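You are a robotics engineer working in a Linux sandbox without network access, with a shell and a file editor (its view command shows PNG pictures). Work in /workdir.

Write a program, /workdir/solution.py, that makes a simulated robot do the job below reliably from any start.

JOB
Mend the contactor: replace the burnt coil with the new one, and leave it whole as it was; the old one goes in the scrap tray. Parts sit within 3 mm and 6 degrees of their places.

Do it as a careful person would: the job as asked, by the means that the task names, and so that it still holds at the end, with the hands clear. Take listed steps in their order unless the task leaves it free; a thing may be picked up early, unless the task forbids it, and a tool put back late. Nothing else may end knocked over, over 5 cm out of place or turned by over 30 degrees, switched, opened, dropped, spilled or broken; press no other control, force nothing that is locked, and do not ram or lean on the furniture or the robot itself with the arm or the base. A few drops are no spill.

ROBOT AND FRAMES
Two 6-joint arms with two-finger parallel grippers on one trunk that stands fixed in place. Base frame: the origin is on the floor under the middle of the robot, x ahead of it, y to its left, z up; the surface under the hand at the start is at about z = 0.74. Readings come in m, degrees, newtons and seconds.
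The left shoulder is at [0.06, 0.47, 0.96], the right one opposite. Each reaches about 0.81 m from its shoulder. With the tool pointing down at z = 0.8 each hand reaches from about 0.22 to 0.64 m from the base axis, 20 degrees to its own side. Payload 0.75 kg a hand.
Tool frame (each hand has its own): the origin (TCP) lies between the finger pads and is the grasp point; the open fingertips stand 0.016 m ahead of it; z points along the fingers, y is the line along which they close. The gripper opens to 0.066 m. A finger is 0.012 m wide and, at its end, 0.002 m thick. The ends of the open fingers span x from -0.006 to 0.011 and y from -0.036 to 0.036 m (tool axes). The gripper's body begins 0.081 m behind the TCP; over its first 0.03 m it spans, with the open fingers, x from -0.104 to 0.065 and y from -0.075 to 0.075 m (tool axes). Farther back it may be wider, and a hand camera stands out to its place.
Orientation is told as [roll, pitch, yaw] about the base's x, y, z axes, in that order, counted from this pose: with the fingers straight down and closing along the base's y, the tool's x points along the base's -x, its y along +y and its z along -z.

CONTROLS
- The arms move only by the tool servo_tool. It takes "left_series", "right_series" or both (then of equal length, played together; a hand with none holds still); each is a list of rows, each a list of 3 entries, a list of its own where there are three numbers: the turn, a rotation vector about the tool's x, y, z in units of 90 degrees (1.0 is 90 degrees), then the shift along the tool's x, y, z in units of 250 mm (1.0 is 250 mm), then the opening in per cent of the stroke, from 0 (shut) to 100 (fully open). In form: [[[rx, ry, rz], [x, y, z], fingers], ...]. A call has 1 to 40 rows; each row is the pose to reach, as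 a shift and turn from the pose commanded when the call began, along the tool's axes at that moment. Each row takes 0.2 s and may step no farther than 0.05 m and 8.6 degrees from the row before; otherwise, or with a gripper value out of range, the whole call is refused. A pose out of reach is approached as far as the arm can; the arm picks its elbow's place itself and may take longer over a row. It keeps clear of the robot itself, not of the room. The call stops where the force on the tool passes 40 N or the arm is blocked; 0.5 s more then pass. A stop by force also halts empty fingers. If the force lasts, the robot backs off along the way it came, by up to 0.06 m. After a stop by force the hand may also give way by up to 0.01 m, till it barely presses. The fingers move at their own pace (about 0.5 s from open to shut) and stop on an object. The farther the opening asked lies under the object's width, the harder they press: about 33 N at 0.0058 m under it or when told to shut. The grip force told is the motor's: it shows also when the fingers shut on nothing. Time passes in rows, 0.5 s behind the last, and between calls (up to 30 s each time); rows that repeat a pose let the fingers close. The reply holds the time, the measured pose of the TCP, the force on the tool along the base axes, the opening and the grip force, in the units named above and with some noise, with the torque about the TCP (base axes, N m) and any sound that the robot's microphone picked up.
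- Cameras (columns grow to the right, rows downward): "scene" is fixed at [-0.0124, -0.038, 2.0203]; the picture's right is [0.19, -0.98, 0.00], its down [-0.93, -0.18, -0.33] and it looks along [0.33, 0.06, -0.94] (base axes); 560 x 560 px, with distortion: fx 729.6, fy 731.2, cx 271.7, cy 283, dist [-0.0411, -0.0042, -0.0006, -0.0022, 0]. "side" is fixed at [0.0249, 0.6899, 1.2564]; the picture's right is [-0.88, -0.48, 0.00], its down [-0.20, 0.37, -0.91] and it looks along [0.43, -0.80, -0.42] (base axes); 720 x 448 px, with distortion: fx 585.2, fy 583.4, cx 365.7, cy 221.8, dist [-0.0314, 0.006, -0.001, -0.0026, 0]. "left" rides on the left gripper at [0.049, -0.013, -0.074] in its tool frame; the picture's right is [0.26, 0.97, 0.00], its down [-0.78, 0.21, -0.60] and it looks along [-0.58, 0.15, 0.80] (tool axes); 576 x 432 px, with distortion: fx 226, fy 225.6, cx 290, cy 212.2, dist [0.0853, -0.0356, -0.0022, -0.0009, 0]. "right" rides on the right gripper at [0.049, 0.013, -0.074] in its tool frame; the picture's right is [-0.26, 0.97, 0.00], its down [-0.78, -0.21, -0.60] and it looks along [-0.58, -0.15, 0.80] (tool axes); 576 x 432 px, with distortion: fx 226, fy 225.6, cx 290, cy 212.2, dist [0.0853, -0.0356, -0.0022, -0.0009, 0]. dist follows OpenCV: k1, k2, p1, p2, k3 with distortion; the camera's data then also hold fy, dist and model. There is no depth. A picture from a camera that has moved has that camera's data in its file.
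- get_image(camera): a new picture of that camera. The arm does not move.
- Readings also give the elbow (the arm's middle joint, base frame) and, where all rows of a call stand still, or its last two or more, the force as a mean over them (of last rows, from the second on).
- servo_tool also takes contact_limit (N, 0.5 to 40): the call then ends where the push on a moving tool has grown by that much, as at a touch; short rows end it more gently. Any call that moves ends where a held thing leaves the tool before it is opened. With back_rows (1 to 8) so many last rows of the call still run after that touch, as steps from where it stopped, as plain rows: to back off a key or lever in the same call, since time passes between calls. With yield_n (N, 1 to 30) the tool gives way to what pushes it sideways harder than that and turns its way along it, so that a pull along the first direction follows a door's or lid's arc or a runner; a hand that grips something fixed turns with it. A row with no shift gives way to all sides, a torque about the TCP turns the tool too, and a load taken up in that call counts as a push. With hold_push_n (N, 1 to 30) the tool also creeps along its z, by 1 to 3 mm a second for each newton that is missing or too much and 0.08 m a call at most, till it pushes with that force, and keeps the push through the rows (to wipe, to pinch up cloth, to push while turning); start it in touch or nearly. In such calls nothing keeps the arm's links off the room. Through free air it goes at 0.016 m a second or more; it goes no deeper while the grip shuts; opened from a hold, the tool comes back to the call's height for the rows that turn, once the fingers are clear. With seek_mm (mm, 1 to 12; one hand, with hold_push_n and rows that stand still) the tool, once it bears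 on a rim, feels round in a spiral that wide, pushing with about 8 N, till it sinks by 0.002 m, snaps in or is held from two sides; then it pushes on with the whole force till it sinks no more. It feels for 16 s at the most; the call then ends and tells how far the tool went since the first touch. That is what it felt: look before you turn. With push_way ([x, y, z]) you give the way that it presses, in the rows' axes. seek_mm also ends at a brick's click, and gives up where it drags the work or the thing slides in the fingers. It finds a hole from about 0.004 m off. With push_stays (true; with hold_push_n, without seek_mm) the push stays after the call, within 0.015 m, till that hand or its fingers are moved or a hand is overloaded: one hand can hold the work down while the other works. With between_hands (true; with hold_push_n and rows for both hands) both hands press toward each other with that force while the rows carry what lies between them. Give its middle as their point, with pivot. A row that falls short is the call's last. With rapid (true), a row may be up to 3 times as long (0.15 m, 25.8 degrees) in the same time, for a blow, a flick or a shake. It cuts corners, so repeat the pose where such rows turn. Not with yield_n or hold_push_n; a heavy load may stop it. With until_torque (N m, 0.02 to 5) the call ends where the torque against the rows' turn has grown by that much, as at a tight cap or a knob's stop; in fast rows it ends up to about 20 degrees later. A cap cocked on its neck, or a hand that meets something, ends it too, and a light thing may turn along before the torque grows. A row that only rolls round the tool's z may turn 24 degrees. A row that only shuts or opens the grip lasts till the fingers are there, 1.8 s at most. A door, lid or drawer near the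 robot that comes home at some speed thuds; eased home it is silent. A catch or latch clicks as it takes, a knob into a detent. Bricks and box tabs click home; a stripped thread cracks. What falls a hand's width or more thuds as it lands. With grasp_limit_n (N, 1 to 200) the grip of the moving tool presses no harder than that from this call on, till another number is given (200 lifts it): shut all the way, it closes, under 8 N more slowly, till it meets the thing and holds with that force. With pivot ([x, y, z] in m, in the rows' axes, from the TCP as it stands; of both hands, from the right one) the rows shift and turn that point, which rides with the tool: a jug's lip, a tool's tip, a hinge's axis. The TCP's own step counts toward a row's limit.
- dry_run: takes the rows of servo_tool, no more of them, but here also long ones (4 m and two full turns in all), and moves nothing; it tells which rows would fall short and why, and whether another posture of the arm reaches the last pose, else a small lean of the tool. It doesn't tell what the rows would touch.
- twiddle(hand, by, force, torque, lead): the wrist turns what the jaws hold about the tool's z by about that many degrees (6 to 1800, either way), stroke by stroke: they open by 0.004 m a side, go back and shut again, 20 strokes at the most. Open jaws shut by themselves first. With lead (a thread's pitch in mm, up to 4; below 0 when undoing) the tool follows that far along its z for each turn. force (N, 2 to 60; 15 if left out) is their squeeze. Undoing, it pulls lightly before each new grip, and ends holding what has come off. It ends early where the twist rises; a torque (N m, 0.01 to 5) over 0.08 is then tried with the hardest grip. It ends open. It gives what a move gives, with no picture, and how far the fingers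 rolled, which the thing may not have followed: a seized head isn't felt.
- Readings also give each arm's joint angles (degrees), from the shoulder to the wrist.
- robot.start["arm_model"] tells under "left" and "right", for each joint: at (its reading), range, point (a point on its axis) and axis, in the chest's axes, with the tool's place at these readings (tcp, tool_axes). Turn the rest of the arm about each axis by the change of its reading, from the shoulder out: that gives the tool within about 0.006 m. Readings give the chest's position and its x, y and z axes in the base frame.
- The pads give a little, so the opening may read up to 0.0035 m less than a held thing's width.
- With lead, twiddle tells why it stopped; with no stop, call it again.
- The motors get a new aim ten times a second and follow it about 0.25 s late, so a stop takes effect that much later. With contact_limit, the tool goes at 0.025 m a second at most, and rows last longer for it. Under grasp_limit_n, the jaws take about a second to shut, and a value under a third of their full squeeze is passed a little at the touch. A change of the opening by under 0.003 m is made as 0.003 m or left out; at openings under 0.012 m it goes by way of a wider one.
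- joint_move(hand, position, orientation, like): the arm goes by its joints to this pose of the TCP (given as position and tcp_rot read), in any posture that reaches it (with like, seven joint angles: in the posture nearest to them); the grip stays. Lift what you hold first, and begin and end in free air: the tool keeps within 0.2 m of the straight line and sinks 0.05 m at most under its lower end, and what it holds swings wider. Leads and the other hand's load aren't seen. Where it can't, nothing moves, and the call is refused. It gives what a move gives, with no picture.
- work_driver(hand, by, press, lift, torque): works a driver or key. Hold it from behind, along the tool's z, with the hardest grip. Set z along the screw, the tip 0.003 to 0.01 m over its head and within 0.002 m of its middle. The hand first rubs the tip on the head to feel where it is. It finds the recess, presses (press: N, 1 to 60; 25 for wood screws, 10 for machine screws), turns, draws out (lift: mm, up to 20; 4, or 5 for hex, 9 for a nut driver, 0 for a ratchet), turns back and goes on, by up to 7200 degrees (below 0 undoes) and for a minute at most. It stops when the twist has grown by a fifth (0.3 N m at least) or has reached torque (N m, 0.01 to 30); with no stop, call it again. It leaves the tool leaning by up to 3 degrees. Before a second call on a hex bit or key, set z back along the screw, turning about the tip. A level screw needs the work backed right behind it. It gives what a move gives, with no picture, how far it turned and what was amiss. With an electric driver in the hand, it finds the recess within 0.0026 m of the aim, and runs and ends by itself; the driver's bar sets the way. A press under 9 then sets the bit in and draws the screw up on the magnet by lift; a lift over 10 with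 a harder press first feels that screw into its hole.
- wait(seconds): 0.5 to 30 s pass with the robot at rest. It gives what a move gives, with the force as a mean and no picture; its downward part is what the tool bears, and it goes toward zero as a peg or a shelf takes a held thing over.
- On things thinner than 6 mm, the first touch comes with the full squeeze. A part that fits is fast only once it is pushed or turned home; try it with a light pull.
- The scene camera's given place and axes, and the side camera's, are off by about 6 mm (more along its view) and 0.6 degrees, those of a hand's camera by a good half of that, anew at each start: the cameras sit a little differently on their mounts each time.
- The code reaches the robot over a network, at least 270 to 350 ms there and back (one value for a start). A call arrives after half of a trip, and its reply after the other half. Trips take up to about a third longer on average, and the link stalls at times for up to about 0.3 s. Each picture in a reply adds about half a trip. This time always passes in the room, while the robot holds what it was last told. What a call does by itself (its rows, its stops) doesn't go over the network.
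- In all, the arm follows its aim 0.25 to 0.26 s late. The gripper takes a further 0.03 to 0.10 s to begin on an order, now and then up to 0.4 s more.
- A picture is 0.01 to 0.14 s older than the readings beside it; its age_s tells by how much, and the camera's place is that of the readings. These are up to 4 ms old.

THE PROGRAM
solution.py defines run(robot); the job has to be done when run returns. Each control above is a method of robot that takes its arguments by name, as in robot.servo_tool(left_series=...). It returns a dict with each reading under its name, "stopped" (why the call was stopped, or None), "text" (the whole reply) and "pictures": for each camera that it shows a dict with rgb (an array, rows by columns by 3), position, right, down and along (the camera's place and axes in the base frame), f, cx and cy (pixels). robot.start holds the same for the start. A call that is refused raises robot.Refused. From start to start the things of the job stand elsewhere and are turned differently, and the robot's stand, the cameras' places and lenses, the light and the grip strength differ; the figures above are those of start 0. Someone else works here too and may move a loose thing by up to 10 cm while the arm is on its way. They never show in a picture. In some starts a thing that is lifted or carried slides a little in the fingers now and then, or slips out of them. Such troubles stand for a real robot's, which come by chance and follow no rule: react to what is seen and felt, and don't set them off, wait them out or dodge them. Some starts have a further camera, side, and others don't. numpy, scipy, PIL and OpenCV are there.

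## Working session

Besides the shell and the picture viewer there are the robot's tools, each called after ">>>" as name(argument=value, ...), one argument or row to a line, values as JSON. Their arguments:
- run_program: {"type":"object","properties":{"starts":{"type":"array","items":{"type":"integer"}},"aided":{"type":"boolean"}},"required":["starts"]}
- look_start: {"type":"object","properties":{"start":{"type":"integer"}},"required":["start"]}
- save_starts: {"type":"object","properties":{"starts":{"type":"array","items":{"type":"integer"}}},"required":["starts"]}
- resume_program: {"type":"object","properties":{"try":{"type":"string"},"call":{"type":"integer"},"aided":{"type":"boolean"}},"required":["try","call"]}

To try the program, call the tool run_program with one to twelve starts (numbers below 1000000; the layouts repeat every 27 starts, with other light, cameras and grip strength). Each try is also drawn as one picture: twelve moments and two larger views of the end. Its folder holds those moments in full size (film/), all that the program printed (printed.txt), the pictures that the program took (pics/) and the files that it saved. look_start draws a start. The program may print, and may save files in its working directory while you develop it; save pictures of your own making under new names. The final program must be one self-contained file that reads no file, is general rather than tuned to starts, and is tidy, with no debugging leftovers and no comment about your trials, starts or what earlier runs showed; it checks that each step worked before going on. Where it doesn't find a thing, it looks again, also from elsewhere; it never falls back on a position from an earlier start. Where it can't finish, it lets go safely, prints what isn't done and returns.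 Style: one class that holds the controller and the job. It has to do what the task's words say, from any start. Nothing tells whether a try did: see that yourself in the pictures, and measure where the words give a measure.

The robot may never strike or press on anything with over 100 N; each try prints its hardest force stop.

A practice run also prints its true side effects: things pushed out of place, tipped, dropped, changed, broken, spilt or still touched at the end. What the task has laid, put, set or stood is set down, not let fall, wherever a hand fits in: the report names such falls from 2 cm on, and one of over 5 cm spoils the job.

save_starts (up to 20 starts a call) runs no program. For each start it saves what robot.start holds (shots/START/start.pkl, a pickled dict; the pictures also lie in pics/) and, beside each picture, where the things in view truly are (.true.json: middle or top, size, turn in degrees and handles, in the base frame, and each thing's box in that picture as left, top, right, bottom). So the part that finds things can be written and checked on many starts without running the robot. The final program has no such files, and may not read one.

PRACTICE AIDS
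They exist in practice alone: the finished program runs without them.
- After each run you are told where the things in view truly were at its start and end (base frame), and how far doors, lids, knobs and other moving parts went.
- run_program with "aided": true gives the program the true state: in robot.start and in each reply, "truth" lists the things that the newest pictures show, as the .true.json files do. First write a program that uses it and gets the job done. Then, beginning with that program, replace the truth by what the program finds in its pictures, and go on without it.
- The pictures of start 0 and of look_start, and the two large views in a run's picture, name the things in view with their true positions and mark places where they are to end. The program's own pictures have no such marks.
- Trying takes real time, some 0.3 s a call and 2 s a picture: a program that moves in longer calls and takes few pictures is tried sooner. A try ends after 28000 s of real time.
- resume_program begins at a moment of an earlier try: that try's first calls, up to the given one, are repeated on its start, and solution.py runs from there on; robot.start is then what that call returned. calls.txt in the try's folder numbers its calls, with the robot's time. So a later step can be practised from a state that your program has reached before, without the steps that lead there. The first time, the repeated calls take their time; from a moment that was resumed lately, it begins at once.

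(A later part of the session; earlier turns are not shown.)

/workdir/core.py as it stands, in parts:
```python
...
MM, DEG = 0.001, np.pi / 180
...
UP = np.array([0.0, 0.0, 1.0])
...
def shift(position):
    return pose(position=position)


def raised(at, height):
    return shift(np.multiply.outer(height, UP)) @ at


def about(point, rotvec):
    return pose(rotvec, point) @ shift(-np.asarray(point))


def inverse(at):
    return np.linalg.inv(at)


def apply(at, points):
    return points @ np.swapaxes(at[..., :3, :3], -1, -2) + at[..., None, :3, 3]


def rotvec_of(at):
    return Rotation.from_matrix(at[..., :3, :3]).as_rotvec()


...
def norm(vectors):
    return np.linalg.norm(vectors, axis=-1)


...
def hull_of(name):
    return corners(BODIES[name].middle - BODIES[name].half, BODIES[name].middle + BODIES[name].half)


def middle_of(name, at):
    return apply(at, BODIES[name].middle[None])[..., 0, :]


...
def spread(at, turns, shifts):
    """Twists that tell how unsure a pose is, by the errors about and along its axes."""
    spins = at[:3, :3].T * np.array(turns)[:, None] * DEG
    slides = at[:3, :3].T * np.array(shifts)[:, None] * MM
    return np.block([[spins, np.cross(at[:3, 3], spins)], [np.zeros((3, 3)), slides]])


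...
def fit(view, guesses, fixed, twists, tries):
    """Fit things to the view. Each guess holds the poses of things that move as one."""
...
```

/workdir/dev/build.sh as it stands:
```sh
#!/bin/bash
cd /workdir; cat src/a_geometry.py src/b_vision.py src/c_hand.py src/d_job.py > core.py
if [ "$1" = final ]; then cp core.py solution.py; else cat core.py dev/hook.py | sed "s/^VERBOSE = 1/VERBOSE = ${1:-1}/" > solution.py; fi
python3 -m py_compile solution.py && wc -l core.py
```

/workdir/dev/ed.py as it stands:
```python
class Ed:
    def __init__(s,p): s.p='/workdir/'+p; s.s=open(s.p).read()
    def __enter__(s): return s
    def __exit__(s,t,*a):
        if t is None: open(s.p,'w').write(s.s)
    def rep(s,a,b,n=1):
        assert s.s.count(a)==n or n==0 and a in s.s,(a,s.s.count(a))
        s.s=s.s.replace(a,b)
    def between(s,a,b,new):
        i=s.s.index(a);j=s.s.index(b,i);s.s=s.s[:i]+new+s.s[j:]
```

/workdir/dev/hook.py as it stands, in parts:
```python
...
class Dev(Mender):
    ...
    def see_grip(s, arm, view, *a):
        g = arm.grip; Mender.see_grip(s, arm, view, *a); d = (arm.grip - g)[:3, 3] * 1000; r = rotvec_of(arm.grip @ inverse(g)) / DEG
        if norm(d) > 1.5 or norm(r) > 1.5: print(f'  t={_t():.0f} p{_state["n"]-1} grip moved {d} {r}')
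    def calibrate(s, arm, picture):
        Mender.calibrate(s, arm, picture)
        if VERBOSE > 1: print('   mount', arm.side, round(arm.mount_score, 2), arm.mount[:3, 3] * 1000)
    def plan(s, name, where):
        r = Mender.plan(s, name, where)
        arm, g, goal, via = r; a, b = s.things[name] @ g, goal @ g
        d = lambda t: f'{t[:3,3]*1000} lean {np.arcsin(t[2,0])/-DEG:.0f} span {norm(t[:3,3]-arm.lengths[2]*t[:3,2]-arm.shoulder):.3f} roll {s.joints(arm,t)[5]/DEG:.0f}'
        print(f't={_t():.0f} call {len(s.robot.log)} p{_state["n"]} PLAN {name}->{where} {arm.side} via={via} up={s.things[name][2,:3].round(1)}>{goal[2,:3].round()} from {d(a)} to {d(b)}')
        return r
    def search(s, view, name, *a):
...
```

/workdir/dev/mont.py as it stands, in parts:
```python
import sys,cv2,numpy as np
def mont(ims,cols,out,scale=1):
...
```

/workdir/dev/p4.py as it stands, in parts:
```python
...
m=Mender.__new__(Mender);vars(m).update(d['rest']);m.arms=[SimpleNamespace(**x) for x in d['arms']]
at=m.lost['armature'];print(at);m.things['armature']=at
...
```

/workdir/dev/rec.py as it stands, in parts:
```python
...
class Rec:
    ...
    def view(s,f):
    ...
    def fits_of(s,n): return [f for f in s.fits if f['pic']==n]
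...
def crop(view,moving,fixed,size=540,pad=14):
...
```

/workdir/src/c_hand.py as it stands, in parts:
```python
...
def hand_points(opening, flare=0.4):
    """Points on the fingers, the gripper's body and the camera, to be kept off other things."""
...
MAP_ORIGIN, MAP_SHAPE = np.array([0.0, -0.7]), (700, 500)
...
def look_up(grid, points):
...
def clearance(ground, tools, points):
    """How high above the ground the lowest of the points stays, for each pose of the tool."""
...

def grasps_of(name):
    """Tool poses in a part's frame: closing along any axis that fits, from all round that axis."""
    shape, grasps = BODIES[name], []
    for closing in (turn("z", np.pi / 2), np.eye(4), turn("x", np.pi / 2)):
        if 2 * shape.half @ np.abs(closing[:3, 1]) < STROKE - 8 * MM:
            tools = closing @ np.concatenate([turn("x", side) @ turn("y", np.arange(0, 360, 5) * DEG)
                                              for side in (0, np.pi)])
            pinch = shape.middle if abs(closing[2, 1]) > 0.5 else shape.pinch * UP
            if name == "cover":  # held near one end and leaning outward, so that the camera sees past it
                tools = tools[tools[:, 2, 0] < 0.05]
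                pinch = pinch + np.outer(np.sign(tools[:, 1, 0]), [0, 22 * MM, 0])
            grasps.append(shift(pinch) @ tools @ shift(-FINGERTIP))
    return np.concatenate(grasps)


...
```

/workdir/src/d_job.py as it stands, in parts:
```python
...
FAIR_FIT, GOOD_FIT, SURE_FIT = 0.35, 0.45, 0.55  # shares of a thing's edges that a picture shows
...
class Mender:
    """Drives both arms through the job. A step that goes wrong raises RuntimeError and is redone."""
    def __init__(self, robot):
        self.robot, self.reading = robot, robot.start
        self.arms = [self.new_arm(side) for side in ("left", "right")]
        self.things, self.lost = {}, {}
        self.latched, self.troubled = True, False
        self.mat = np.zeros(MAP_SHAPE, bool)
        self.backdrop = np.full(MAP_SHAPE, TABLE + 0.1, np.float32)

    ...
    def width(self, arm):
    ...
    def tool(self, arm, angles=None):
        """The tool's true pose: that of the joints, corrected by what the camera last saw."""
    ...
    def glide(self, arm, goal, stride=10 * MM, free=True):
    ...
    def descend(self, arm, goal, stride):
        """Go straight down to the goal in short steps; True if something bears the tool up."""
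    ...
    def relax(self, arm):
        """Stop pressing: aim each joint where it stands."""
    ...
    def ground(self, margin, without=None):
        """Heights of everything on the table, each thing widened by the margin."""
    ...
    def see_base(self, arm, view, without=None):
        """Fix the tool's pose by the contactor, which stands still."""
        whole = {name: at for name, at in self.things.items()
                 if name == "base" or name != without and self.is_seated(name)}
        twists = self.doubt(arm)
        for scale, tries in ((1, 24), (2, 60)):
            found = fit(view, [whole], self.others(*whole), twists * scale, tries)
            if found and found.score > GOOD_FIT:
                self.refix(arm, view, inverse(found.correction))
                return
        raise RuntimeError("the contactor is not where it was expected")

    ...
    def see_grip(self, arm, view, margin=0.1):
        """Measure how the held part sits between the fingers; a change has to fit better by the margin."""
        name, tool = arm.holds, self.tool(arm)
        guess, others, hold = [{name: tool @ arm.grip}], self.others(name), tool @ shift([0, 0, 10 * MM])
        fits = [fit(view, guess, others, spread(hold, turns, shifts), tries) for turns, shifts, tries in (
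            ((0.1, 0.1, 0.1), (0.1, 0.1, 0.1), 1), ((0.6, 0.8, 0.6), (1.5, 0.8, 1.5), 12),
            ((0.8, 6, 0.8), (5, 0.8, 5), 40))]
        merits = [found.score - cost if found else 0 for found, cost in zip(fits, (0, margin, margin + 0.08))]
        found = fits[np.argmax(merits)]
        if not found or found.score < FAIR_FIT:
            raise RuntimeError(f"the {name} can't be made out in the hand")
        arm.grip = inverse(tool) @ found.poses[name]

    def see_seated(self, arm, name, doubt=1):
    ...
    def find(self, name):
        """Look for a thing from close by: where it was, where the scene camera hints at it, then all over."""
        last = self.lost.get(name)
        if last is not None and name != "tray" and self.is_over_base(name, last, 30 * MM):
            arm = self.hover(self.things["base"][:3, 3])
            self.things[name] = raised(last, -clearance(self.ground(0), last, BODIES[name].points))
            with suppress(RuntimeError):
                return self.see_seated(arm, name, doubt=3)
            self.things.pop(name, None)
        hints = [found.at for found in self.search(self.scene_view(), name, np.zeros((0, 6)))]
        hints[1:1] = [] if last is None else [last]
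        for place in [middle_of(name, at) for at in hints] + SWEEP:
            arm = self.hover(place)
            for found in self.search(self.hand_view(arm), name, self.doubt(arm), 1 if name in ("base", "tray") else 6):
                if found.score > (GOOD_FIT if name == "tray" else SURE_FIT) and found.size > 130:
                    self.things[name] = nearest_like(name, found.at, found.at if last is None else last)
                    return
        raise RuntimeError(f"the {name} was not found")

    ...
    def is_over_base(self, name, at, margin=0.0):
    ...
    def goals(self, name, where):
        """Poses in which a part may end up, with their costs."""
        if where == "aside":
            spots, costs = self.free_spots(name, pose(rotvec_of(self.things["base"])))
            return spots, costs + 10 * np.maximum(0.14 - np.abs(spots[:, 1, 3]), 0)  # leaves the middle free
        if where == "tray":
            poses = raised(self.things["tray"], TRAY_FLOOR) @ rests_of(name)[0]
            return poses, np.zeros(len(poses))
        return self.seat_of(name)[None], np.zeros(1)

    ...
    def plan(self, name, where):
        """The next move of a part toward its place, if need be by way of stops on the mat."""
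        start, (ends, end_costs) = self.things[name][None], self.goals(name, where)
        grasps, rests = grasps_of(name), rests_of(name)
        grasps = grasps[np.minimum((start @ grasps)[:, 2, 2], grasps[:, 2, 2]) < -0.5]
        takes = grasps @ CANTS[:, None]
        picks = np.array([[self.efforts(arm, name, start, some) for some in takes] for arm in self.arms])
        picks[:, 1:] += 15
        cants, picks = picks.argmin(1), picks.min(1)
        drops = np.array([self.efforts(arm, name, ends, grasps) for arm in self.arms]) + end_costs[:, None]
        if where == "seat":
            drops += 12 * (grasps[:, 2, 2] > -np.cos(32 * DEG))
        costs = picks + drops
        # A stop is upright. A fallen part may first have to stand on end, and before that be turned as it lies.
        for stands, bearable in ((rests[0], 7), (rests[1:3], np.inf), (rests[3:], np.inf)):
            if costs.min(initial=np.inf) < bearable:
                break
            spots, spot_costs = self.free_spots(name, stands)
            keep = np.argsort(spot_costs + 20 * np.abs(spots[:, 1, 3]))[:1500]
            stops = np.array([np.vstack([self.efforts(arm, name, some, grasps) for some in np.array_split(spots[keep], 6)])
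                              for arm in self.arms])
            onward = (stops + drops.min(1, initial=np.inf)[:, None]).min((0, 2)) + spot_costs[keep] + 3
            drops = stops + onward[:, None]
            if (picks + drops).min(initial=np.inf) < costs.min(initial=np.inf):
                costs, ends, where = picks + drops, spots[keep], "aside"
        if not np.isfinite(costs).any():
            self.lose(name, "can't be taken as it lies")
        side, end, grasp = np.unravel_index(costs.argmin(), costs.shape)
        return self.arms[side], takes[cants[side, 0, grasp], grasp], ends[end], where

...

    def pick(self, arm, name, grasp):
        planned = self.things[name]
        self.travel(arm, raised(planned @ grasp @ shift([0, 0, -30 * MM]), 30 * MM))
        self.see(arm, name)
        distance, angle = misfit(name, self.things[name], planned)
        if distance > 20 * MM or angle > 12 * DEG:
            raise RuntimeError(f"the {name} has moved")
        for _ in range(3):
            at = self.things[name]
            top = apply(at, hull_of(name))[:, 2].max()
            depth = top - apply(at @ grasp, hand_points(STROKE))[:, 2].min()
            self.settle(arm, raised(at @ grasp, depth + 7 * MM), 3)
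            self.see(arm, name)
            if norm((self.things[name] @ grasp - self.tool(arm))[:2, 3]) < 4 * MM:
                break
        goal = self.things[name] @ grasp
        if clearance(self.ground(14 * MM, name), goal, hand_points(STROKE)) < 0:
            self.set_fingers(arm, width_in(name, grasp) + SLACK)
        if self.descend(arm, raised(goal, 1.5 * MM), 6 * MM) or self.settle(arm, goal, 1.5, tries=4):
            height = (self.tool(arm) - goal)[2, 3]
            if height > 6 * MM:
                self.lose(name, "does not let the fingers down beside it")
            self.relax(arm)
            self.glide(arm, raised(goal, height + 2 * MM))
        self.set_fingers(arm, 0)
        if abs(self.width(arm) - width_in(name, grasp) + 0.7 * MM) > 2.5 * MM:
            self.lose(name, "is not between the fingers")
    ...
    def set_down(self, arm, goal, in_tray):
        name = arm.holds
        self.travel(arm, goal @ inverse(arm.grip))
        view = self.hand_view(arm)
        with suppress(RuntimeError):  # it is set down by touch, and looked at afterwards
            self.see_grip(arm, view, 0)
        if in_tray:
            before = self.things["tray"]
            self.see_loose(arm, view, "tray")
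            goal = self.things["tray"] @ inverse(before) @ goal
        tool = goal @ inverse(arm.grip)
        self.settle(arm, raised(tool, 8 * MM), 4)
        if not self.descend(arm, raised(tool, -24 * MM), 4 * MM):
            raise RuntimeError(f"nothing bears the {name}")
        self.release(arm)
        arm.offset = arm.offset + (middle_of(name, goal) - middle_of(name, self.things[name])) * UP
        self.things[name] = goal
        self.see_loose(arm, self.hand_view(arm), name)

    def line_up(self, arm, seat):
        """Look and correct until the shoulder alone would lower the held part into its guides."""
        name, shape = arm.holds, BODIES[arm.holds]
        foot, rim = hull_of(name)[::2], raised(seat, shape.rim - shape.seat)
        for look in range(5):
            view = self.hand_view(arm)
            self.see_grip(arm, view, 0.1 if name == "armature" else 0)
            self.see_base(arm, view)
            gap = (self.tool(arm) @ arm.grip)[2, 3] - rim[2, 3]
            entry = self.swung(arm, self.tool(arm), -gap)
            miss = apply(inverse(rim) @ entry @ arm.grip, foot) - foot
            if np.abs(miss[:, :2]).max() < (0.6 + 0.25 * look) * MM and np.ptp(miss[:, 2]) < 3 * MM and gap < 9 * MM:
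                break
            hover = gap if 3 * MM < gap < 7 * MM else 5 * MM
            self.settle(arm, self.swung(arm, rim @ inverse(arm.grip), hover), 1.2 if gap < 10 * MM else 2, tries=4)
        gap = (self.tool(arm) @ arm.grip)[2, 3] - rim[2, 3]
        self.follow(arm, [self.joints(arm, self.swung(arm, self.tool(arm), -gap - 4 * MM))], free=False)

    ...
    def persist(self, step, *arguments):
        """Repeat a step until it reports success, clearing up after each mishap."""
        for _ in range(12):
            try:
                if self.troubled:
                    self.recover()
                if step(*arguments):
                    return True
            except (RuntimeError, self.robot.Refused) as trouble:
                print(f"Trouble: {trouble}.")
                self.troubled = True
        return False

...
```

View /workdir/pics/m.png

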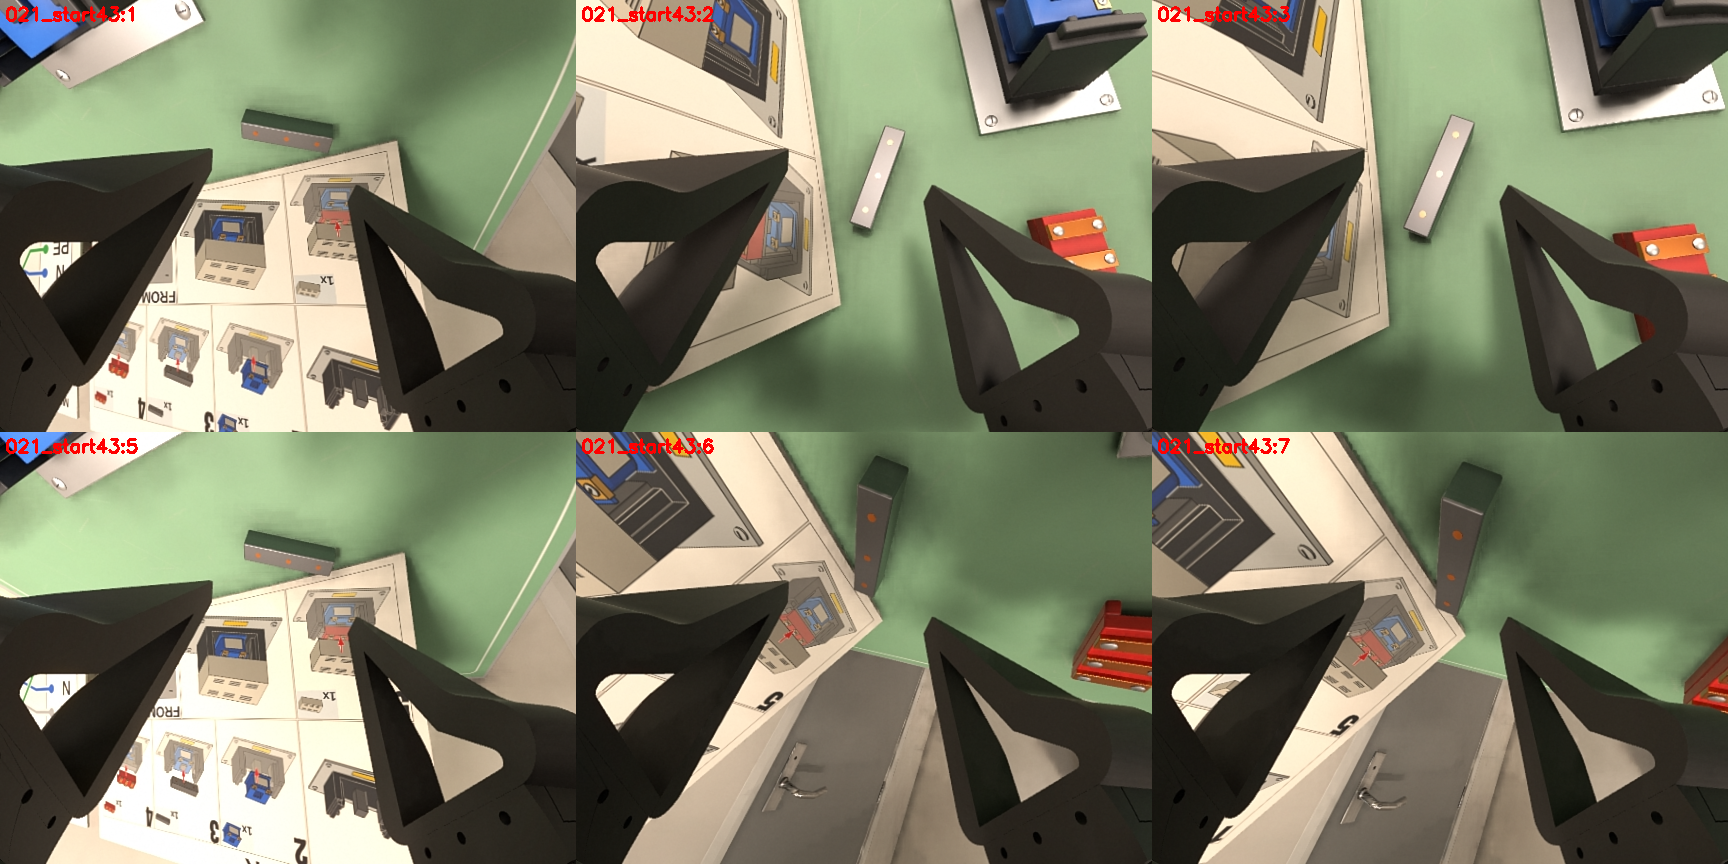

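```bash
cd /workdir; cat > dev/q5.py <<'E'
exec(open('/workdir/dev/rec.py').read())
R=Rec('021_start43');ims=[]
for n in (2,3,6,7,10,11):
    f=R.fits_of(n)[0];v=R.view(f);at=f['found']['poses']['armature']
    g=fit(v,[{'armature':at}],f['fixed'],spread(shift(middle_of('armature',at)),(4,4,3),(5,5,8)),60)
    print(n,f['found']['score'],g.score,(middle_of('armature',g.poses['armature'])-middle_of('armature',at))*1000,rotvec_of(g.correction)/DEG)
    if n<8: ims+= [crop(v,{'armature':at},f['fixed'],420),crop(v,g.poses,f['fixed'],420)]
    base={k:x for k,x in f['fixed'].items() if k in('base','new coil')}
    b=fit(v,[base],{},spread(v.camera,(2.5,2.5,2.5),(7,7,7)),60)
    if b: print('   base',b.score,b.size,rotvec_of(b.correction)/DEG,(apply(b.correction,at[None,:3,3])[0]-at[:3,3])*1000)
mont(ims,4,'/workdir/pics/m.png')
E
python3 dev/q5.py
```

```text
2 0.6031986375698717 0.4965006439022222 [ 11.63 -11.22   5.23] [-2.43 -5.9  -0.64]
   base 0.6650827929195274 583.4402287145222 [2.16 1.29 0.83] [-10.73   6.95 -11.29]
3 0.505431405331797 0.7659468635779544 [-0.71 -2.79 -5.21] [1.88 3.39 0.06]
   base 0.6110641602399838 488.01215404958464 [4.18 2.05 0.24] [-15.12   2.27 -15.71]
6 0.7519777136993023 0.8437653360835563 [-0.79 -0.7   1.13] [-0.38  1.33 -0.08]
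7 0.609741624832753 0.6352012100842657 [-0.56 -0.44  0.48] [-0.55  1.41 -0.01]
10 0.6519086703524904 0.9659190518760035 [-1.11 -1.73  0.88] [-2.45  0.97 -1.03]
   base 0.8270125366651198 736.4647627874754 [-2.63  0.93 -0.64] [-0.41 -2.1   1.4 ]
11 0.7352260852958931 0.9375252512311192 [-0.96 -1.75  0.19] [-2.99  1.43 -0.54]
   base 0.8126849149251762 538.4098775221455 [-2.68  1.71 -0.76] [-0.92 -1.72 -0.49]
```

View /workdir/pics/m.png

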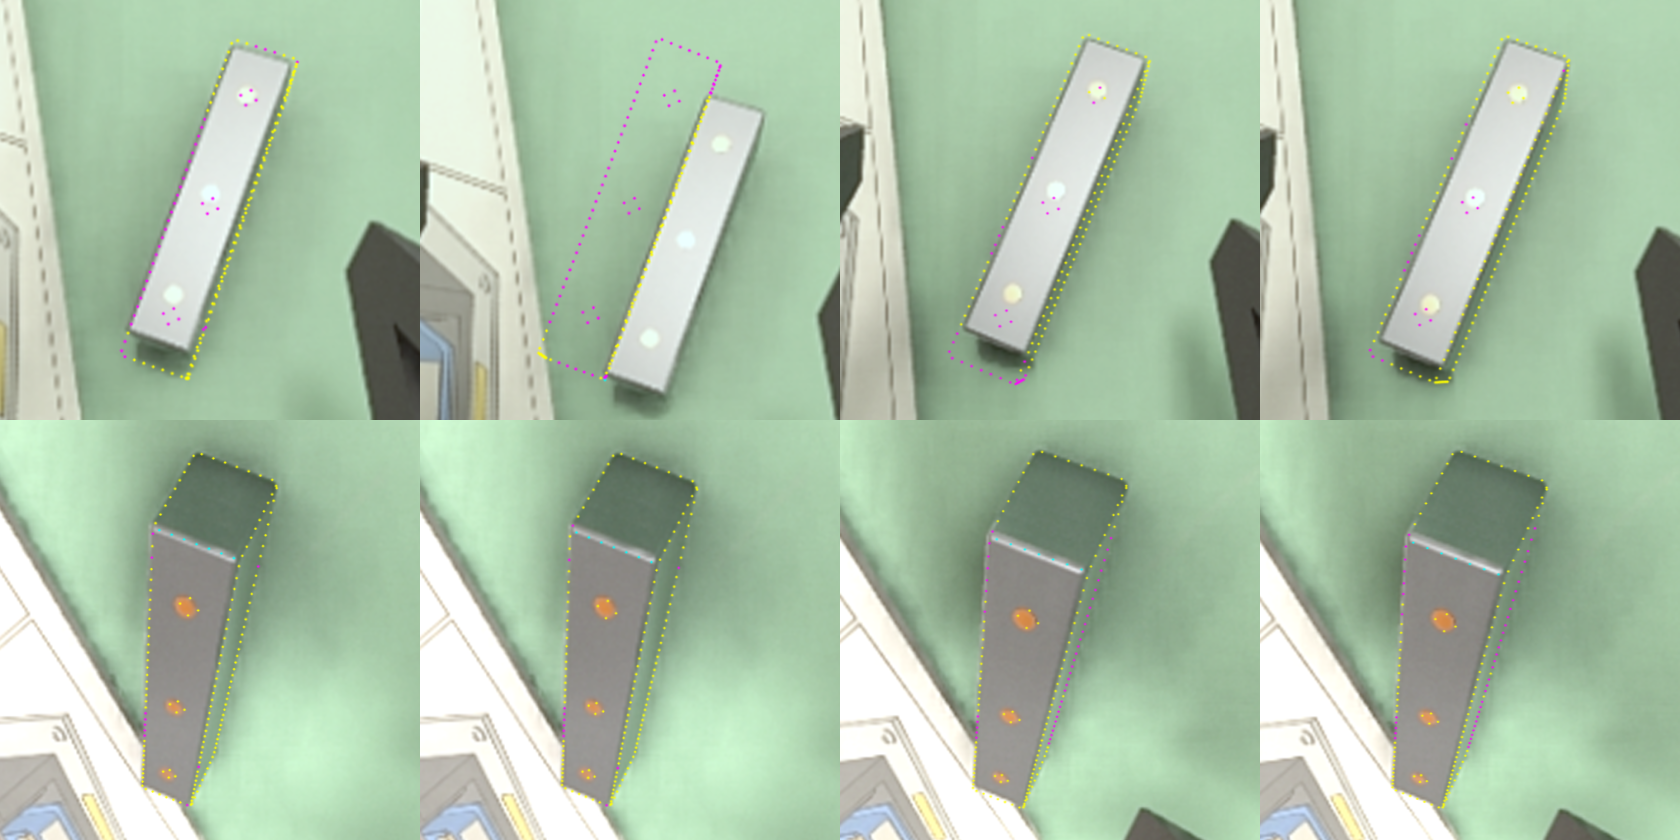

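```bash
cd /workdir; cat > dev/q6.py <<'E'
exec(open('/workdir/dev/rec.py').read())
import os
for run in sys.argv[1:]:
  for d in sorted(glob.glob('/workdir/runs/'+run)):
    R=Rec(os.path.basename(d))
    for f in R.fits:
        if list(f['guesses'][0])!=['armature'] or f['tries']!=30 or not f['found']: continue
        v=R.view(f);at=f['guesses'][0]['armature'];b0=f['fixed']['base']
        whole={k:x for k,x in f['fixed'].items() if norm((x-b0)[:2,3])<.004}
        rest={k:x for k,x in f['fixed'].items() if k not in whole};rest['armature']=at
        b=fit(v,[whole],rest,spread(v.camera@shift([0,0,.09]),(2,2,2),(6,6,6)),40)
        out=f'{d[-11:]} p{f["pic"]} s={f["found"]["score"]:.2f} dz={(middle_of("armature",f["found"]["poses"]["armature"])-middle_of("armature",at))[2]*1000:.1f}'
        if b:
            out+=f' | base {b.score:.2f}/{b.size:.0f} r={rotvec_of(b.correction)/DEG} d={(apply(b.correction,at[None,:3,3])[0]-at[:3,3])*1000}'
            if b.score>.45:
                v.camera=inverse(b.correction)@v.camera
                tw=np.vstack([spread(v.camera@shift([0,0,.09]),(.03,.03,.5),(1.5,1.5,.8)),spread(shift(middle_of('armature',at)),(.1,.1,4),(6,6,.1))])
                g=fit(v,[{'armature':at}],f['fixed'],tw,30)
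                out+=f' -> {g.score:.2f} dz={(middle_of("armature",g.poses["armature"])-middle_of("armature",at))[2]*1000:.1f}'
        print(out)
E
python3 dev/q6.py '021_start43' '020_start3*' '020_start4[0-6]' 2>&1 | cut -c1-150
```

```text
021_start43 p2 s=0.60 dz=0.5 | base 0.66/593 r=[2.22 1.23 0.73] d=[-10.38   6.97 -11.64] -> 0.50 dz=0.2
021_start43 p3 s=0.51 dz=0.2 | base 0.58/480 r=[3.92 1.41 0.33] d=[-14.06   3.05 -12.79] -> 0.31 dz=0.1
021_start43 p6 s=0.75 dz=8.5
021_start43 p7 s=0.61 dz=0.1
021_start43 p9 s=0.76 dz=2.0 | base 0.83/202 r=[1.03 1.77 1.69] d=[-18.16   7.1   -6.2 ] -> 0.44 dz=0.1
021_start43 p10 s=0.65 dz=0.8 | base 0.83/737 r=[-2.62  0.94 -0.61] d=[-0.39 -1.92  1.44] -> 0.96 dz=0.2
021_start43 p11 s=0.74 dz=0.7 | base 0.81/538 r=[-2.71  1.62 -0.7 ] d=[-0.95 -1.58 -0.3 ] -> 0.92 dz=0.3
021_start43 p13 s=0.95 dz=-0.4 | base 0.62/702 r=[ 0.64 -1.53 -0.59] d=[ 0.51  3.23 -1.92] -> 0.93 dz=1.0
021_start43 p14 s=0.82 dz=0.5 | base 0.77/608 r=[-1.   -0.55 -0.71] d=[ 2.03 -4.23  0.03] -> 0.82 dz=-0.1
021_start43 p15 s=0.78 dz=0.8 | base 0.67/451 r=[-1.02 -0.06 -1.22] d=[ 0.94 -2.85  0.4 ] -> 0.74 dz=0.0
020_start30 p12 s=0.65 dz=-1.0 | base 0.62/288 r=[-0.12 -0.65 -0.29] d=[ 0.23  2.41 -1.44] -> 0.67 dz=0.2
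020_start30 p24 s=0.80 dz=0.1 | base 0.72/331 r=[-0.35 -1.27 -0.46] d=[0.46 1.48 0.99] -> 0.79 dz=-0.4
020_start30 p25 s=0.64 dz=-0.2 | base 0.64/219 r=[-0.63 -0.68 -0.28] d=[0.18 1.28 1.36] -> 0.65 dz=-0.9
020_start37 p12 s=0.75 dz=-3.6 | base 0.62/432 r=[-0.87  1.1  -2.43] d=[-1.52 -3.88 -6.17] -> 0.73 dz=0.2
020_start37 p23 s=0.80 dz=-0.7 | base 0.67/432 r=[ 0.41  0.63 -2.06] d=[-2.65 -0.82  0.81] -> 0.75 dz=-1.1
020_start37 p24 s=0.75 dz=-0.3 | base 0.71/433 r=[-0.42  0.79 -2.59] d=[-0.88 -4.67  1.4 ] -> 0.72 dz=-1.0
020_start39 p12 s=0.75 dz=-1.8 | base 0.68/480 r=[ 0.23 -0.53 -0.18] d=[ -1.43 -10.97   0.07] -> 0.71 dz=-0.9
020_start39 p23 s=0.72 dz=-0.1 | base 0.74/464 r=[ 0.16 -0.36 -0.07] d=[-1.38 -9.25  0.97] -> 0.65 dz=-0.7
020_start39 p24 s=0.71 dz=-0.0 | base 0.69/447 r=[ 0.82 -0.56 -0.03] d=[ -2.22 -10.79   5.81] -> 0.65 dz=-0.4
020_start39 p25 s=0.70 dz=0.1 | base 0.68/420 r=[ 0.28 -0.7  -0.06] d=[ -2.54 -11.76   4.32] -> 0.63 dz=-1.2
020_start40 p12 s=0.74 dz=-1.3
020_start40 p31 s=0.74 dz=-0.1
020_start40 p32 s=0.76 dz=-0.9
020_start41 p12 s=0.78 dz=-1.1 | base 0.65/531 r=[-0.53 -0.29 -0.23] d=[ 0.3  -4.48 -0.27] -> 0.72 dz=-0.5
020_start41 p28 s=0.83 dz=-0.6 | base 0.74/569 r=[-0.18 -0.39 -0.11] d=[ 0.31 -3.14  1.76] -> 0.72 dz=-0.7
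020_start41 p29 s=0.73 dz=0.2 | base 0.64/550 r=[-1.56 -0.51 -0.26] d=[-0.1  -4.43 -1.41] -> 0.76 dz=1.2
020_start42 p12 s=0.83 dz=-2.4 | base 0.71/202 r=[ 0.94 -0.45 -0.41] d=[-0.43 -4.81  0.51] -> 0.79 dz=-1.5
020_start42 p28 s=0.82 dz=-0.2 | base 0.78/178 r=[ 0.69 -0.31 -0.16] d=[-1.35 -5.76  0.72] -> 0.83 dz=-0.4
020_start42 p29 s=0.74 dz=0.4 | base 0.76/190 r=[ 1.01 -0.39 -0.23] d=[-1.23 -5.36  4.1 ] -> 0.86 dz=-1.3
020_start42 p36 s=0.80 dz=-1.7 | base 0.74/183 r=[ 0.26 -0.74  0.5 ] d=[-1.01 -5.1  -1.5 ] -> 0.77 dz=-0.5
020_start42 p37 s=0.72 dz=0.0 | base 0.68/247 r=[ 0.05 -0.58  0.34] d=[-0.3  -5.74 -2.12] -> 0.78 dz=0.5
020_start42 p38 s=0.80 dz=-0.4 | base 0.69/86 r=[ 0.28 -0.65  1.06] d=[-2.   -4.22  0.72] -> 0.82 dz=-1.0
020_start44 p12 s=0.78 dz=-2.9 | base 0.59/422 r=[ 1.21 -1.37 -0.7 ] d=[ 0.71 -5.71  0.77] -> 0.71 dz=-1.2
020_start44 p24 s=0.79 dz=-0.5 | base 0.68/431 r=[-0.05 -1.26 -0.45] d=[ 0.71 -5.57 -0.89] -> 0.88 dz=-0.4
020_start44 p25 s=0.71 dz=0.3 | base 0.61/388 r=[ 0.8  -0.92 -0.78] d=[ 0.12 -6.24  4.55] -> 0.68 dz=-1.2
020_start45 p12 s=0.73 dz=-2.4 | base 0.63/410 r=[ 0.27  0.68 -0.85] d=[ 0.46 -2.02 -1.19] -> 0.75 dz=-0.9
020_start45 p27 s=0.77 dz=-0.5 | base 0.71/411 r=[ 0.17  0.85 -0.88] d=[ 0.22 -2.16  0.9 ] -> 0.72 dz=-0.6
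020_start45 p28 s=0.73 dz=0.4 | base 0.68/433 r=[-0.26  0.59 -1.33] d=[ 2.07 -3.76  1.6 ] -> 0.70 dz=-0.3
020_start46 p12 s=0.75 dz=0.2 | base 0.05/15 r=[-0.57 -0.19  0.06] d=[ 0.22 -0.99 -1.09]
020_start46 p25 s=0.82 dz=0.1 | base 0.14/9 r=[0.63 0.46 0.84] d=[-2.58  0.98  1.39]
020_start46 p26 s=0.57 dz=0.0 | base 0.13/12 r=[0.77 0.33 0.32] d=[-1.03  0.78  1.59]
```

```bash
cd /workdir; cat > /tmp/e.py <<'E'
exec(open('/workdir/dev/ed.py').read())
with Ed('src/c_hand.py') as e:
    e.rep('def grasps_of(name):','def grasps_of(name, to_insert):')
    e.rep('''            if name == "cover":  # held near one end and leaning outward, so that the camera sees past it
''','''            if name == "cover" and to_insert:  # held near one end, so that the camera sees past it
''')
with Ed('src/d_job.py') as e:
    e.rep('grasps_of(name), rests','grasps_of(name, where == "seat"), rests')
    e.rep('self.mat = np.zeros(MAP_SHAPE, bool)','self.mat = np.ones(MAP_SHAPE, bool)')
    e.rep('''                if found.score > (GOOD_FIT if name == "tray" else SURE_FIT) and found.size > 130:
''','''                on_mat = look_up(self.mat, apply(found.at, hull_of(name))).all()
                if found.size > 130 and found.score > (GOOD_FIT if name == "tray" else SURE_FIT if on_mat else 0.75):
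''')
    e.rep('''        """Measure how the held part sits between the fingers; a change has to fit better by the margin."""
''','''        """Measure how the held part sits, a change having to fit better by the margin; False if unseen."""
''')
    e.rep('''        if not found or found.score < FAIR_FIT:
            raise RuntimeError(f"the {name} can't be made out in the hand")
        arm.grip = inverse(tool) @ found.poses[name]
''','''        if found and found.score > FAIR_FIT:
            arm.grip = inverse(tool) @ found.poses[name]
            return True
        swings = about(hold[:3, 3], np.outer(np.arange(15, 360, 15) * DEG, tool[:3, 1])) @ tool @ arm.grip
        found = fit(view, [{name: at} for at in swings], others, spread(hold, (0.8, 6, 0.8), (6, 0.8, 6)), 6)
        if found and found.score > SURE_FIT:
            arm.grip = inverse(tool) @ found.poses[name]
            raise RuntimeError(f"the {name} has swung round in the fingers")
        return False
''')
    e.rep('''        with suppress(RuntimeError):  # it is set down by touch, and looked at afterwards
            self.see_grip(arm, view, 0)
''','''        self.see_grip(arm, view, 0)  # if unseen, it is still set down by touch and looked at afterwards
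''')
    e.rep('''            self.see_grip(arm, view, 0.1 if name == "armature" else 0)
''','''            if not self.see_grip(arm, view, 0.1 if name == "armature" else 0):
                raise RuntimeError(f"the {name} can't be made out in the hand")
''')
    e.rep('''        if self.descend(arm, raised(goal, 1.5 * MM), 6 * MM) or''','''        if name == "armature" and name in self.lost and not self.is_over_base(name, self.things[name]):
            self.feel_for_mat(arm, goal)
        if self.descend(arm, raised(goal, 1.5 * MM), 6 * MM) or''')
    e.rep('''    def pick(self, arm, name, grasp):
''','''    def feel_for_mat(self, arm, goal):
        """Fix the tool's height by touch, beside a part too slim to show how far away it is."""
        if self.descend(arm, raised(goal, -25 * MM), 5 * MM):
            self.relax(arm)
            height = clearance(self.ground(0, "armature"), self.tool(arm), hand_points(self.width(arm)))
            arm.offset = arm.offset - min(height, 8 * MM) * UP
        self.glide(arm, raised(goal, 4 * MM))

    def pick(self, arm, name, grasp):
''')
    e.rep('except (RuntimeError, self.robot.Refused) as trouble:','except Exception as trouble:')
with Ed('dev/hook.py') as e:
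    e.rep('''g = arm.grip; Mender.see_grip(s, arm, view, *a); d =''','''g = arm.grip; ok = Mender.see_grip(s, arm, view, *a); d =''')
    e.rep('''grip moved {d} {r}')
''','''grip moved {d} {r}')
        if not ok: print('  UNSEEN grip')
        return ok
    def persist(s, step, *a):
        def traced(*b):
            try: return step(*b)
            except (RuntimeError, s.robot.Refused): raise
            except Exception: print('CRASH', traceback.format_exc()); raise
        return Mender.persist(s, traced, *a)
''')
E
python3 /tmp/e.py; dev/build.sh 1; cat > dev/q7.py <<'E'
exec(open('/workdir/dev/rec.py').read())
R=Rec('021_start43');ims=[]
for n in (30,31):
    f=R.fits_of(n)[0];v=R.view(f);at=f['guesses'][0]['cover'];tw=R.fits_of(n)[2]['twists']
    ax=tw[:3,:3]/norm(tw[:3,:3])[:,None];A=np.vstack([np.cross(np.eye(3),a).T for a in ax]);p=np.linalg.lstsq(A,(tw[:3,3:]/norm(tw[:3,:3])[:,None]).ravel(),rcond=None)[0]
    swings=about(p,np.outer(np.arange(15,360,15)*DEG,ax[1]))@at;t=time.time()
    hold=np.eye(4);hold[:3,:3]=ax.T;hold[:3,3]=p
    g=fit(v,[{'cover':a} for a in swings],f['fixed'],spread(hold,(.8,6,.8),(6,.8,6)),6)
    print(p,at[:3,3],g.score,g.index*15+15,g.surprise,time.time()-t);ims.append(crop(v,g.poses,f['fixed'],500))
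mont(ims,2,'/workdir/pics/m.png')
E
python3 dev/q7.py; sed -i 's/grasps_of(\(name\|.armature.\))/grasps_of(\1,True)/' dev/p4.py; timeout 550 python3 dev/p1.py "range(0,27)" | cut -c1-110
```

```text
1307 core.py
[0.38 0.06 0.86] [0.38 0.04 0.84] 0.5811424684056375 120 2.843429219212265 2.2406423091888428
[0.43 0.23 0.78] [0.44 0.22 0.75] 0.6831918660048997 165 2.2370944153634493 1.803572416305542
 0 |cov l 10/521>410[-10 185] |car l 10/520>337[-130 125] |arm l 10/519>511[ 90 165] |bur l 10/518>456 |new r 
 1 |cov l 5/514>446[ 0 185] |car l 5/514>421[-120 -15] |arm l -0/523>355[-120 125] |bur l 5/511>505[-120 -135]
 2 |cov l 10/521>411[-10 185] |car l 10/520>378[-130  65] |arm l 10/520>311[-110 205] |bur l 20/494>511[-150 -
 3 |cov l 15/514>366[-10 185] |car r 10/521>463[ 130 -235] |arm r 10/521>509[ 110 -115] |bur r 10/519>352 |new
 4 |cov l 10/521>411[-10 185] |car l 10/520>378[-130  65] |arm l 10/520>311[-110 205] |bur l 20/494>520[-130 -
 5 |cov l 20/528>438[ 10 175] |car l 20/528>322[-110 195] |arm l 20/527>509[-130 -85] |bur r 40/543>397 |new l
 6 |cov l -0/520>377[-10 175] |car l -0/520>484[110 155] |arm r 20/531>493[ 130 -185] |bur r 20/529>360 |new l
 7 |cov l -0/476>284[-100 175] |car l -0/475>398[-120  -5] |arm l -0/474>372[ 0 175] |bur l -0/472>503[-120 -1
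 8 |cov l 10/521>322[-100 175] |car l 10/520>419[ 20 175] |arm l 10/519>517[120 155] |bur r 30/531>383 |new r 
 9 |cov l 10/520>410[-10 185] |car l 10/520>393[-130  45] |arm l 10/519>320[-110 185] |bur l 10/518>487[-110 -
10 |cov l 10/530>455[ 0 175] |car l 10/529>435[-120  -5] |arm l 10/529>355[-120 135] |bur l 30/491>523 |new l 
11 |cov l -25/524>431[-20 185] |car l 25/526>400[-120  45] |arm l -20/533>340[-120 185] |bur l 20/534>481[-120
12 |cov l -0/483>391[-10 185] |car l -0/482>301[-130 125] |arm l 15/450>521[ -30 -155] |bur l -0/479>414 |new 
13 |cov l -20/531>460[-30 185] |car l 20/532>432[-130 -35] |arm l -20/530>372[-130 105] |bur l 30/518>542 |new
14 |cov l -0/513>337[-90 175] |car l -0/512>422[-130  -5] |arm l -0/512>428[ 10 175] |bur l -0/510>477[-150 -8
15 |cov l 20/528>438[ 10 175] |car l 20/528>353[-130 115] |arm l 20/527>348[-70 215] |bur l 20/526>461 |new r 
16 |cov l 10/520>322[-100 175] |car l 10/520>419[ 20 175] |arm l 10/519>516[120 155] |bur r 30/532>403 |new r 
17 |cov l -0/483>391[-10 185] |car l -0/482>312[-130 105] |arm l -0/481>285[-110 225] |bur l 15/449>522 |new l
18 |cov l 15/520>470[ 20 175] |car l 10/530>435[-120  -5] |arm l 10/529>355[-120 135] |bur l 10/527>513[-100 -
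19 |cov l -0/520>377[-10 175] |car l 5/504>512[130 115] |arm l 5/503>518[190 215] |bur r 20/529>403 |new l 20/
20 |cov l 20/528>438[ 10 175] |car l 20/528>367[-130  95] |arm l 20/527>525[110 195] |bur l 20/526>509[-130 -8
21 |cov l 20/529>438[ 10 175] |car l 20/528>367[-130  95] |arm l 20/528>330[-90 215] |bur l 20/526>443[-130  -
22 |cov l 10/521>322[-100 175] |car l 10/520>419[ 20 175] |arm l 10/520>435[-120  15] |bur r 30/531>418 FAIL |
23 |cov l -0/513>337[-90 175] |car l -0/513>447[ 30 175] |arm l -0/512>363[-150  55] |bur l 5/498>521[-130 -14
24 |cov l -25/524>431[-20 185] |car l 25/526>400[-120  45] |arm l -20/533>340[-120 185] |bur l 30/515>524[-140
25 |cov l 15/520>470[ 20 175] |car l 10/530>435[-120  -5] |arm l 10/529>356[-120 135] |bur l 30/491>526 |new r
26 |cov l 10/521>410[-10 185] |car l 10/520>393[-130  45] |arm l 10/519>511[ 90 165] |bur l 30/474>522[-130 -1
```

View /workdir/pics/m.png

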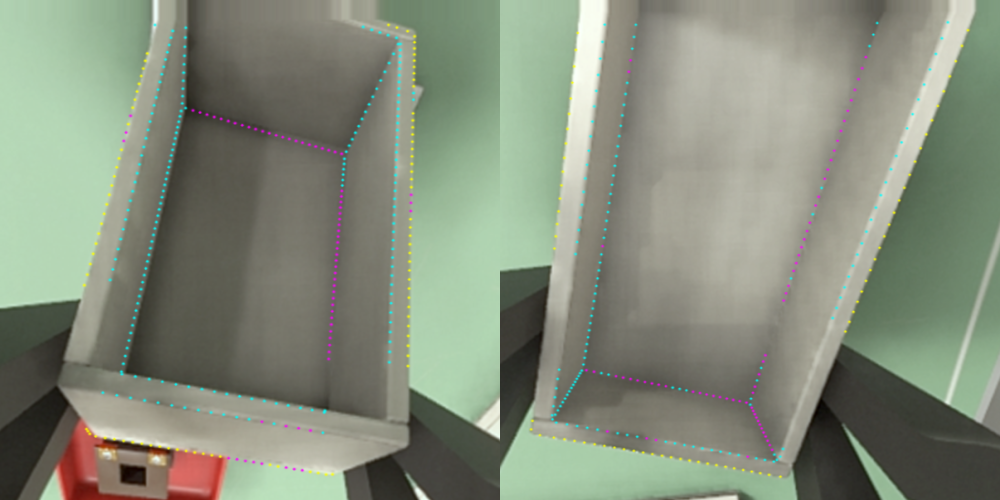

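```bash
cd /workdir; cat > /tmp/e.py <<'E'
exec(open('/workdir/dev/ed.py').read())
with Ed('src/d_job.py') as e:
    e.rep('''        if found and found.score > SURE_FIT:
            arm.grip''','''        if found and found.score > GOOD_FIT:
            arm.grip''')
    e.rep('''            return spots, costs + 10 * np.maximum(0.14 - np.abs(spots[:, 1, 3]), 0)  # leaves the middle free
''','''            far = np.min([norm(spots[:, :2, 3] - arm.shoulder[:2]) for arm in self.arms], 0) - 0.44
            central = 0.14 - np.abs(spots[:, 1, 3])  # the middle is kept free for handing parts over
            return spots, costs + 15 * np.maximum(far, 0) + 10 * np.maximum(central, 0)
''')
E
python3 /tmp/e.py; dev/build.sh 2;  timeout 570 python3 dev/p1.py "range(0,27)" | cut -c1-200
```

```text
1309 core.py
 0 |cov l 10/521>410[-10 185] |car l 10/520>337[-130 125] |arm l 10/519>499[ 90 205] |bur l 10/518>456 |new r 0/504>487[-130 -155] |new l 20/520>494 |arm l 10/499>519 |car l 10/337>520 |cov l 5/409>51
 1 |cov l 5/514>427[-20 185] |car l 5/514>421[-120 -15] |arm l -0/523>355[-120 125] |bur l 5/511>505[-120 -135] |bur r 30/513>526 |new r 25/469>529[-120 -135] |new l -0/519>521 |arm l -0/355>523 |car 
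 2 |cov l 10/521>411[-10 185] |car l 10/520>378[-130  65] |arm l 10/520>311[-110 205] |bur l 20/494>511[-150 -155] |bur r 5/463>509 |new l -5/524>527 |arm l 10/311>520 |car l 10/378>520 |cov l 5/409>5
 3 |cov l 15/514>366[-10 185] |car r 10/521>463[ 130 -235] |arm r 10/521>509[ 110 -115] |bur r 10/519>352 |new r 5/418>535 |arm r 10/509>521 |car r 10/463>521 |cov l 10/364>512 0.8
 4 |cov l 10/521>411[-10 185] |car l 10/520>378[-130  65] |arm l 10/520>311[-110 205] |bur l 20/494>520[-130 -155] |bur r 5/473>511 |new l -5/537>527 |arm l 10/311>520 |car l 10/378>520 |cov l 5/409>5
 5 |cov l 20/528>411[-10 195] |car l 20/528>304[-130 195] |arm l 20/527>527[-130 -105] |bur l 20/526>431[-150  -5] |bur r 15/515>443 |new l 20/500>526 |arm l 20/527>527 |car l 20/304>528 |cov l 15/410
 6 |cov l -0/520>377[-10 175] |car l -0/520>445[ 90 195] |arm l -0/519>507[170 215] |bur r 20/529>360 |new l 15/524>514[130 75] |new l 10/520>486 |arm l -0/507>519 |car l -0/445>520 |cov l -0/363>502 
 7 |cov l -0/476>284[-100 175] |car l -0/475>398[-120  -5] |arm l -0/474>372[ 0 175] |bur l -0/472>503[-120 -125] |bur r 5/522>512 |new l 10/497>496 |arm l -0/372>474 |car l -0/398>475 |cov l -0/273>4
 8 |cov l 10/521>322[-100 175] |car l 10/520>419[ 20 175] |arm l 10/519>417[-120  35] |bur r 30/531>383 |new r -0/476>482[-120 -85] |new l 10/523>518 |arm l 10/417>519 |car l 10/419>520 |cov l 5/320>5
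 9 |cov l 10/520>410[-10 185] |car l 10/520>393[-130  45] |arm l 10/519>320[-110 185] |bur l 10/518>487[-110 -55] |bur r 15/530>363 |new l 15/536>505 |arm l 10/320>519 |car l 10/393>520 |cov l 5/409>5
10 |cov l 10/530>416[-40 175] |car l 10/529>409[-120  35] |arm l 10/529>321[-140 175] |bur l 30/491>523 |new l 5/507>517[ 60 175] |new l 10/488>527 |arm l 10/321>529 |car l 10/409>529 |cov l 10/410>51
11 |cov l -25/524>392[-60 185] |car l 25/526>373[-140  65] |arm l 25/525>487[ 40 205] |bur l 20/534>481[-120 -75] |bur r 20/515>520 |new r -5/517>529[-140 -115] |new l 20/514>534 |arm l 25/487>525 |ca
12 |cov l -0/483>391[-10 185] |car l -0/482>301[-130 125] |arm l -0/481>285[-110 225] |bur l -0/479>414 |new l 15/516>510 |arm l -0/285>481 |car l -0/301>482 |cov l -0/387>470 0.5
13 |cov l -20/531>420[-70 185] |car l -20/530>391[-130  45] |arm l -20/530>520[ 30 185] |bur l 30/518>542 |new l 20/527>455[-130 -75] |new l 20/453>530 |arm l -20/520>530 |car l -20/391>530 |cov l 15/
14 |cov l -0/513>337[-90 175] |car l -0/512>422[-130  -5] |arm l -0/512>428[ 10 175] |bur l -0/510>477[-150 -85] |bur r 20/517>490 |new l -0/555>510 |arm l -0/428>512 |car l -0/422>512 |cov l -0/327>4
15 |cov l 20/528>402[-30 175] |car l 20/528>353[-130 115] |arm l 20/527>486[ 70 195] |bur l 20/526>461 |new r 0/460>438[-130 -165] |new l 30/540>503 |arm l 20/486>527 |car l 20/353>528 |cov l 15/400>5
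16 |cov l 10/520>322[-100 175] |car l 10/520>419[ 20 175] |arm l 10/519>417[-120  35] |bur r 30/532>403 |new r 30/437>532 |arm l 10/417>519 |car l 10/419>520 |cov l 5/320>518 0.9
17 |cov l -0/483>391[-10 185] |car l -0/482>312[-130 105] |arm l -0/481>285[-110 225] |bur l 15/449>522 |new l -0/399>479 |arm l -0/285>481 |car l -0/312>482 |cov l -0/387>470 0.6
18 |cov l 10/530>416[-40 175] |car l 10/530>409[-120  35] |arm l 10/529>321[-140 175] |bur l 10/527>465[-140 -65] |bur r 30/524>492 |new l 10/507>527 |arm l 10/321>529 |car l 10/409>530 |cov l 10/411>
19 |cov l -0/520>377[-10 175] |car l -0/520>435[ 90 215] |arm l -0/519>507[170 215] |bur r 20/529>403 |new l 20/538>457 |arm l -0/507>519 |car l -0/435>520 |cov l -0/363>502 1.1
20 |cov l 20/528>402[-30 175] |car l 20/528>367[-130  95] |arm l 20/527>295[-130 215] |bur l 20/526>509[-130 -85] |bur r 0/505>499 |new r -5/383>509[-130 -65] |new l 20/492>526 |arm l 20/295>527 |car 
21 |cov l 20/529>402[-30 175] |car l 20/528>367[-130  95] |arm l 20/528>295[-130 215] |bur l 20/526>443[-130  -5] |bur r 15/525>443 |new r -0/504>501[-130 -85] |new l 20/510>526 |arm l 20/295>528 |car
22 |cov l 10/521>322[-100 175] |car l 10/520>419[ 20 175] |arm l 10/520>418[-120  35] |bur r 30/531>418 FAIL |arm l 10/418>520 |car l 10/419>520 |cov l 5/320>519 3.1
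23 |cov l -0/513>337[-90 175] |car l -0/513>436[ 10 155] |arm l -0/512>493[ 90 215] |bur l 5/498>521[-130 -145] |bur r 10/512>527 |new l -0/450>510 |arm l -0/493>512 |car l -0/436>513 |cov l -0/327>49
24 |cov l -25/524>392[-60 185] |car l 25/526>373[-140  65] |arm l 25/525>487[ 40 205] |bur l 30/515>524[-140 -175] |bur r 20/437>531 |new l 20/484>534 |arm l 25/487>525 |car l 25/373>526 |cov l 20/392
25 |cov l 15/520>427[-20 195] |car l 10/530>409[-120  35] |arm l 10/529>340[-120 175] |bur l 30/491>526 |new r 30/533>516[-120 -85] |new l 10/526>527 |arm l 10/340>529 |car l 10/409>530 |cov l 10/426>
26 |cov l 10/521>410[-10 185] |car l 10/520>393[-130  45] |arm l 10/519>320[-110 185] |bur l 30/474>522[-130 -195] |bur r 5/440>511 |new l 10/501>518 |arm l 10/320>519 |car l 10/393>520 |cov l 5/409>5
```

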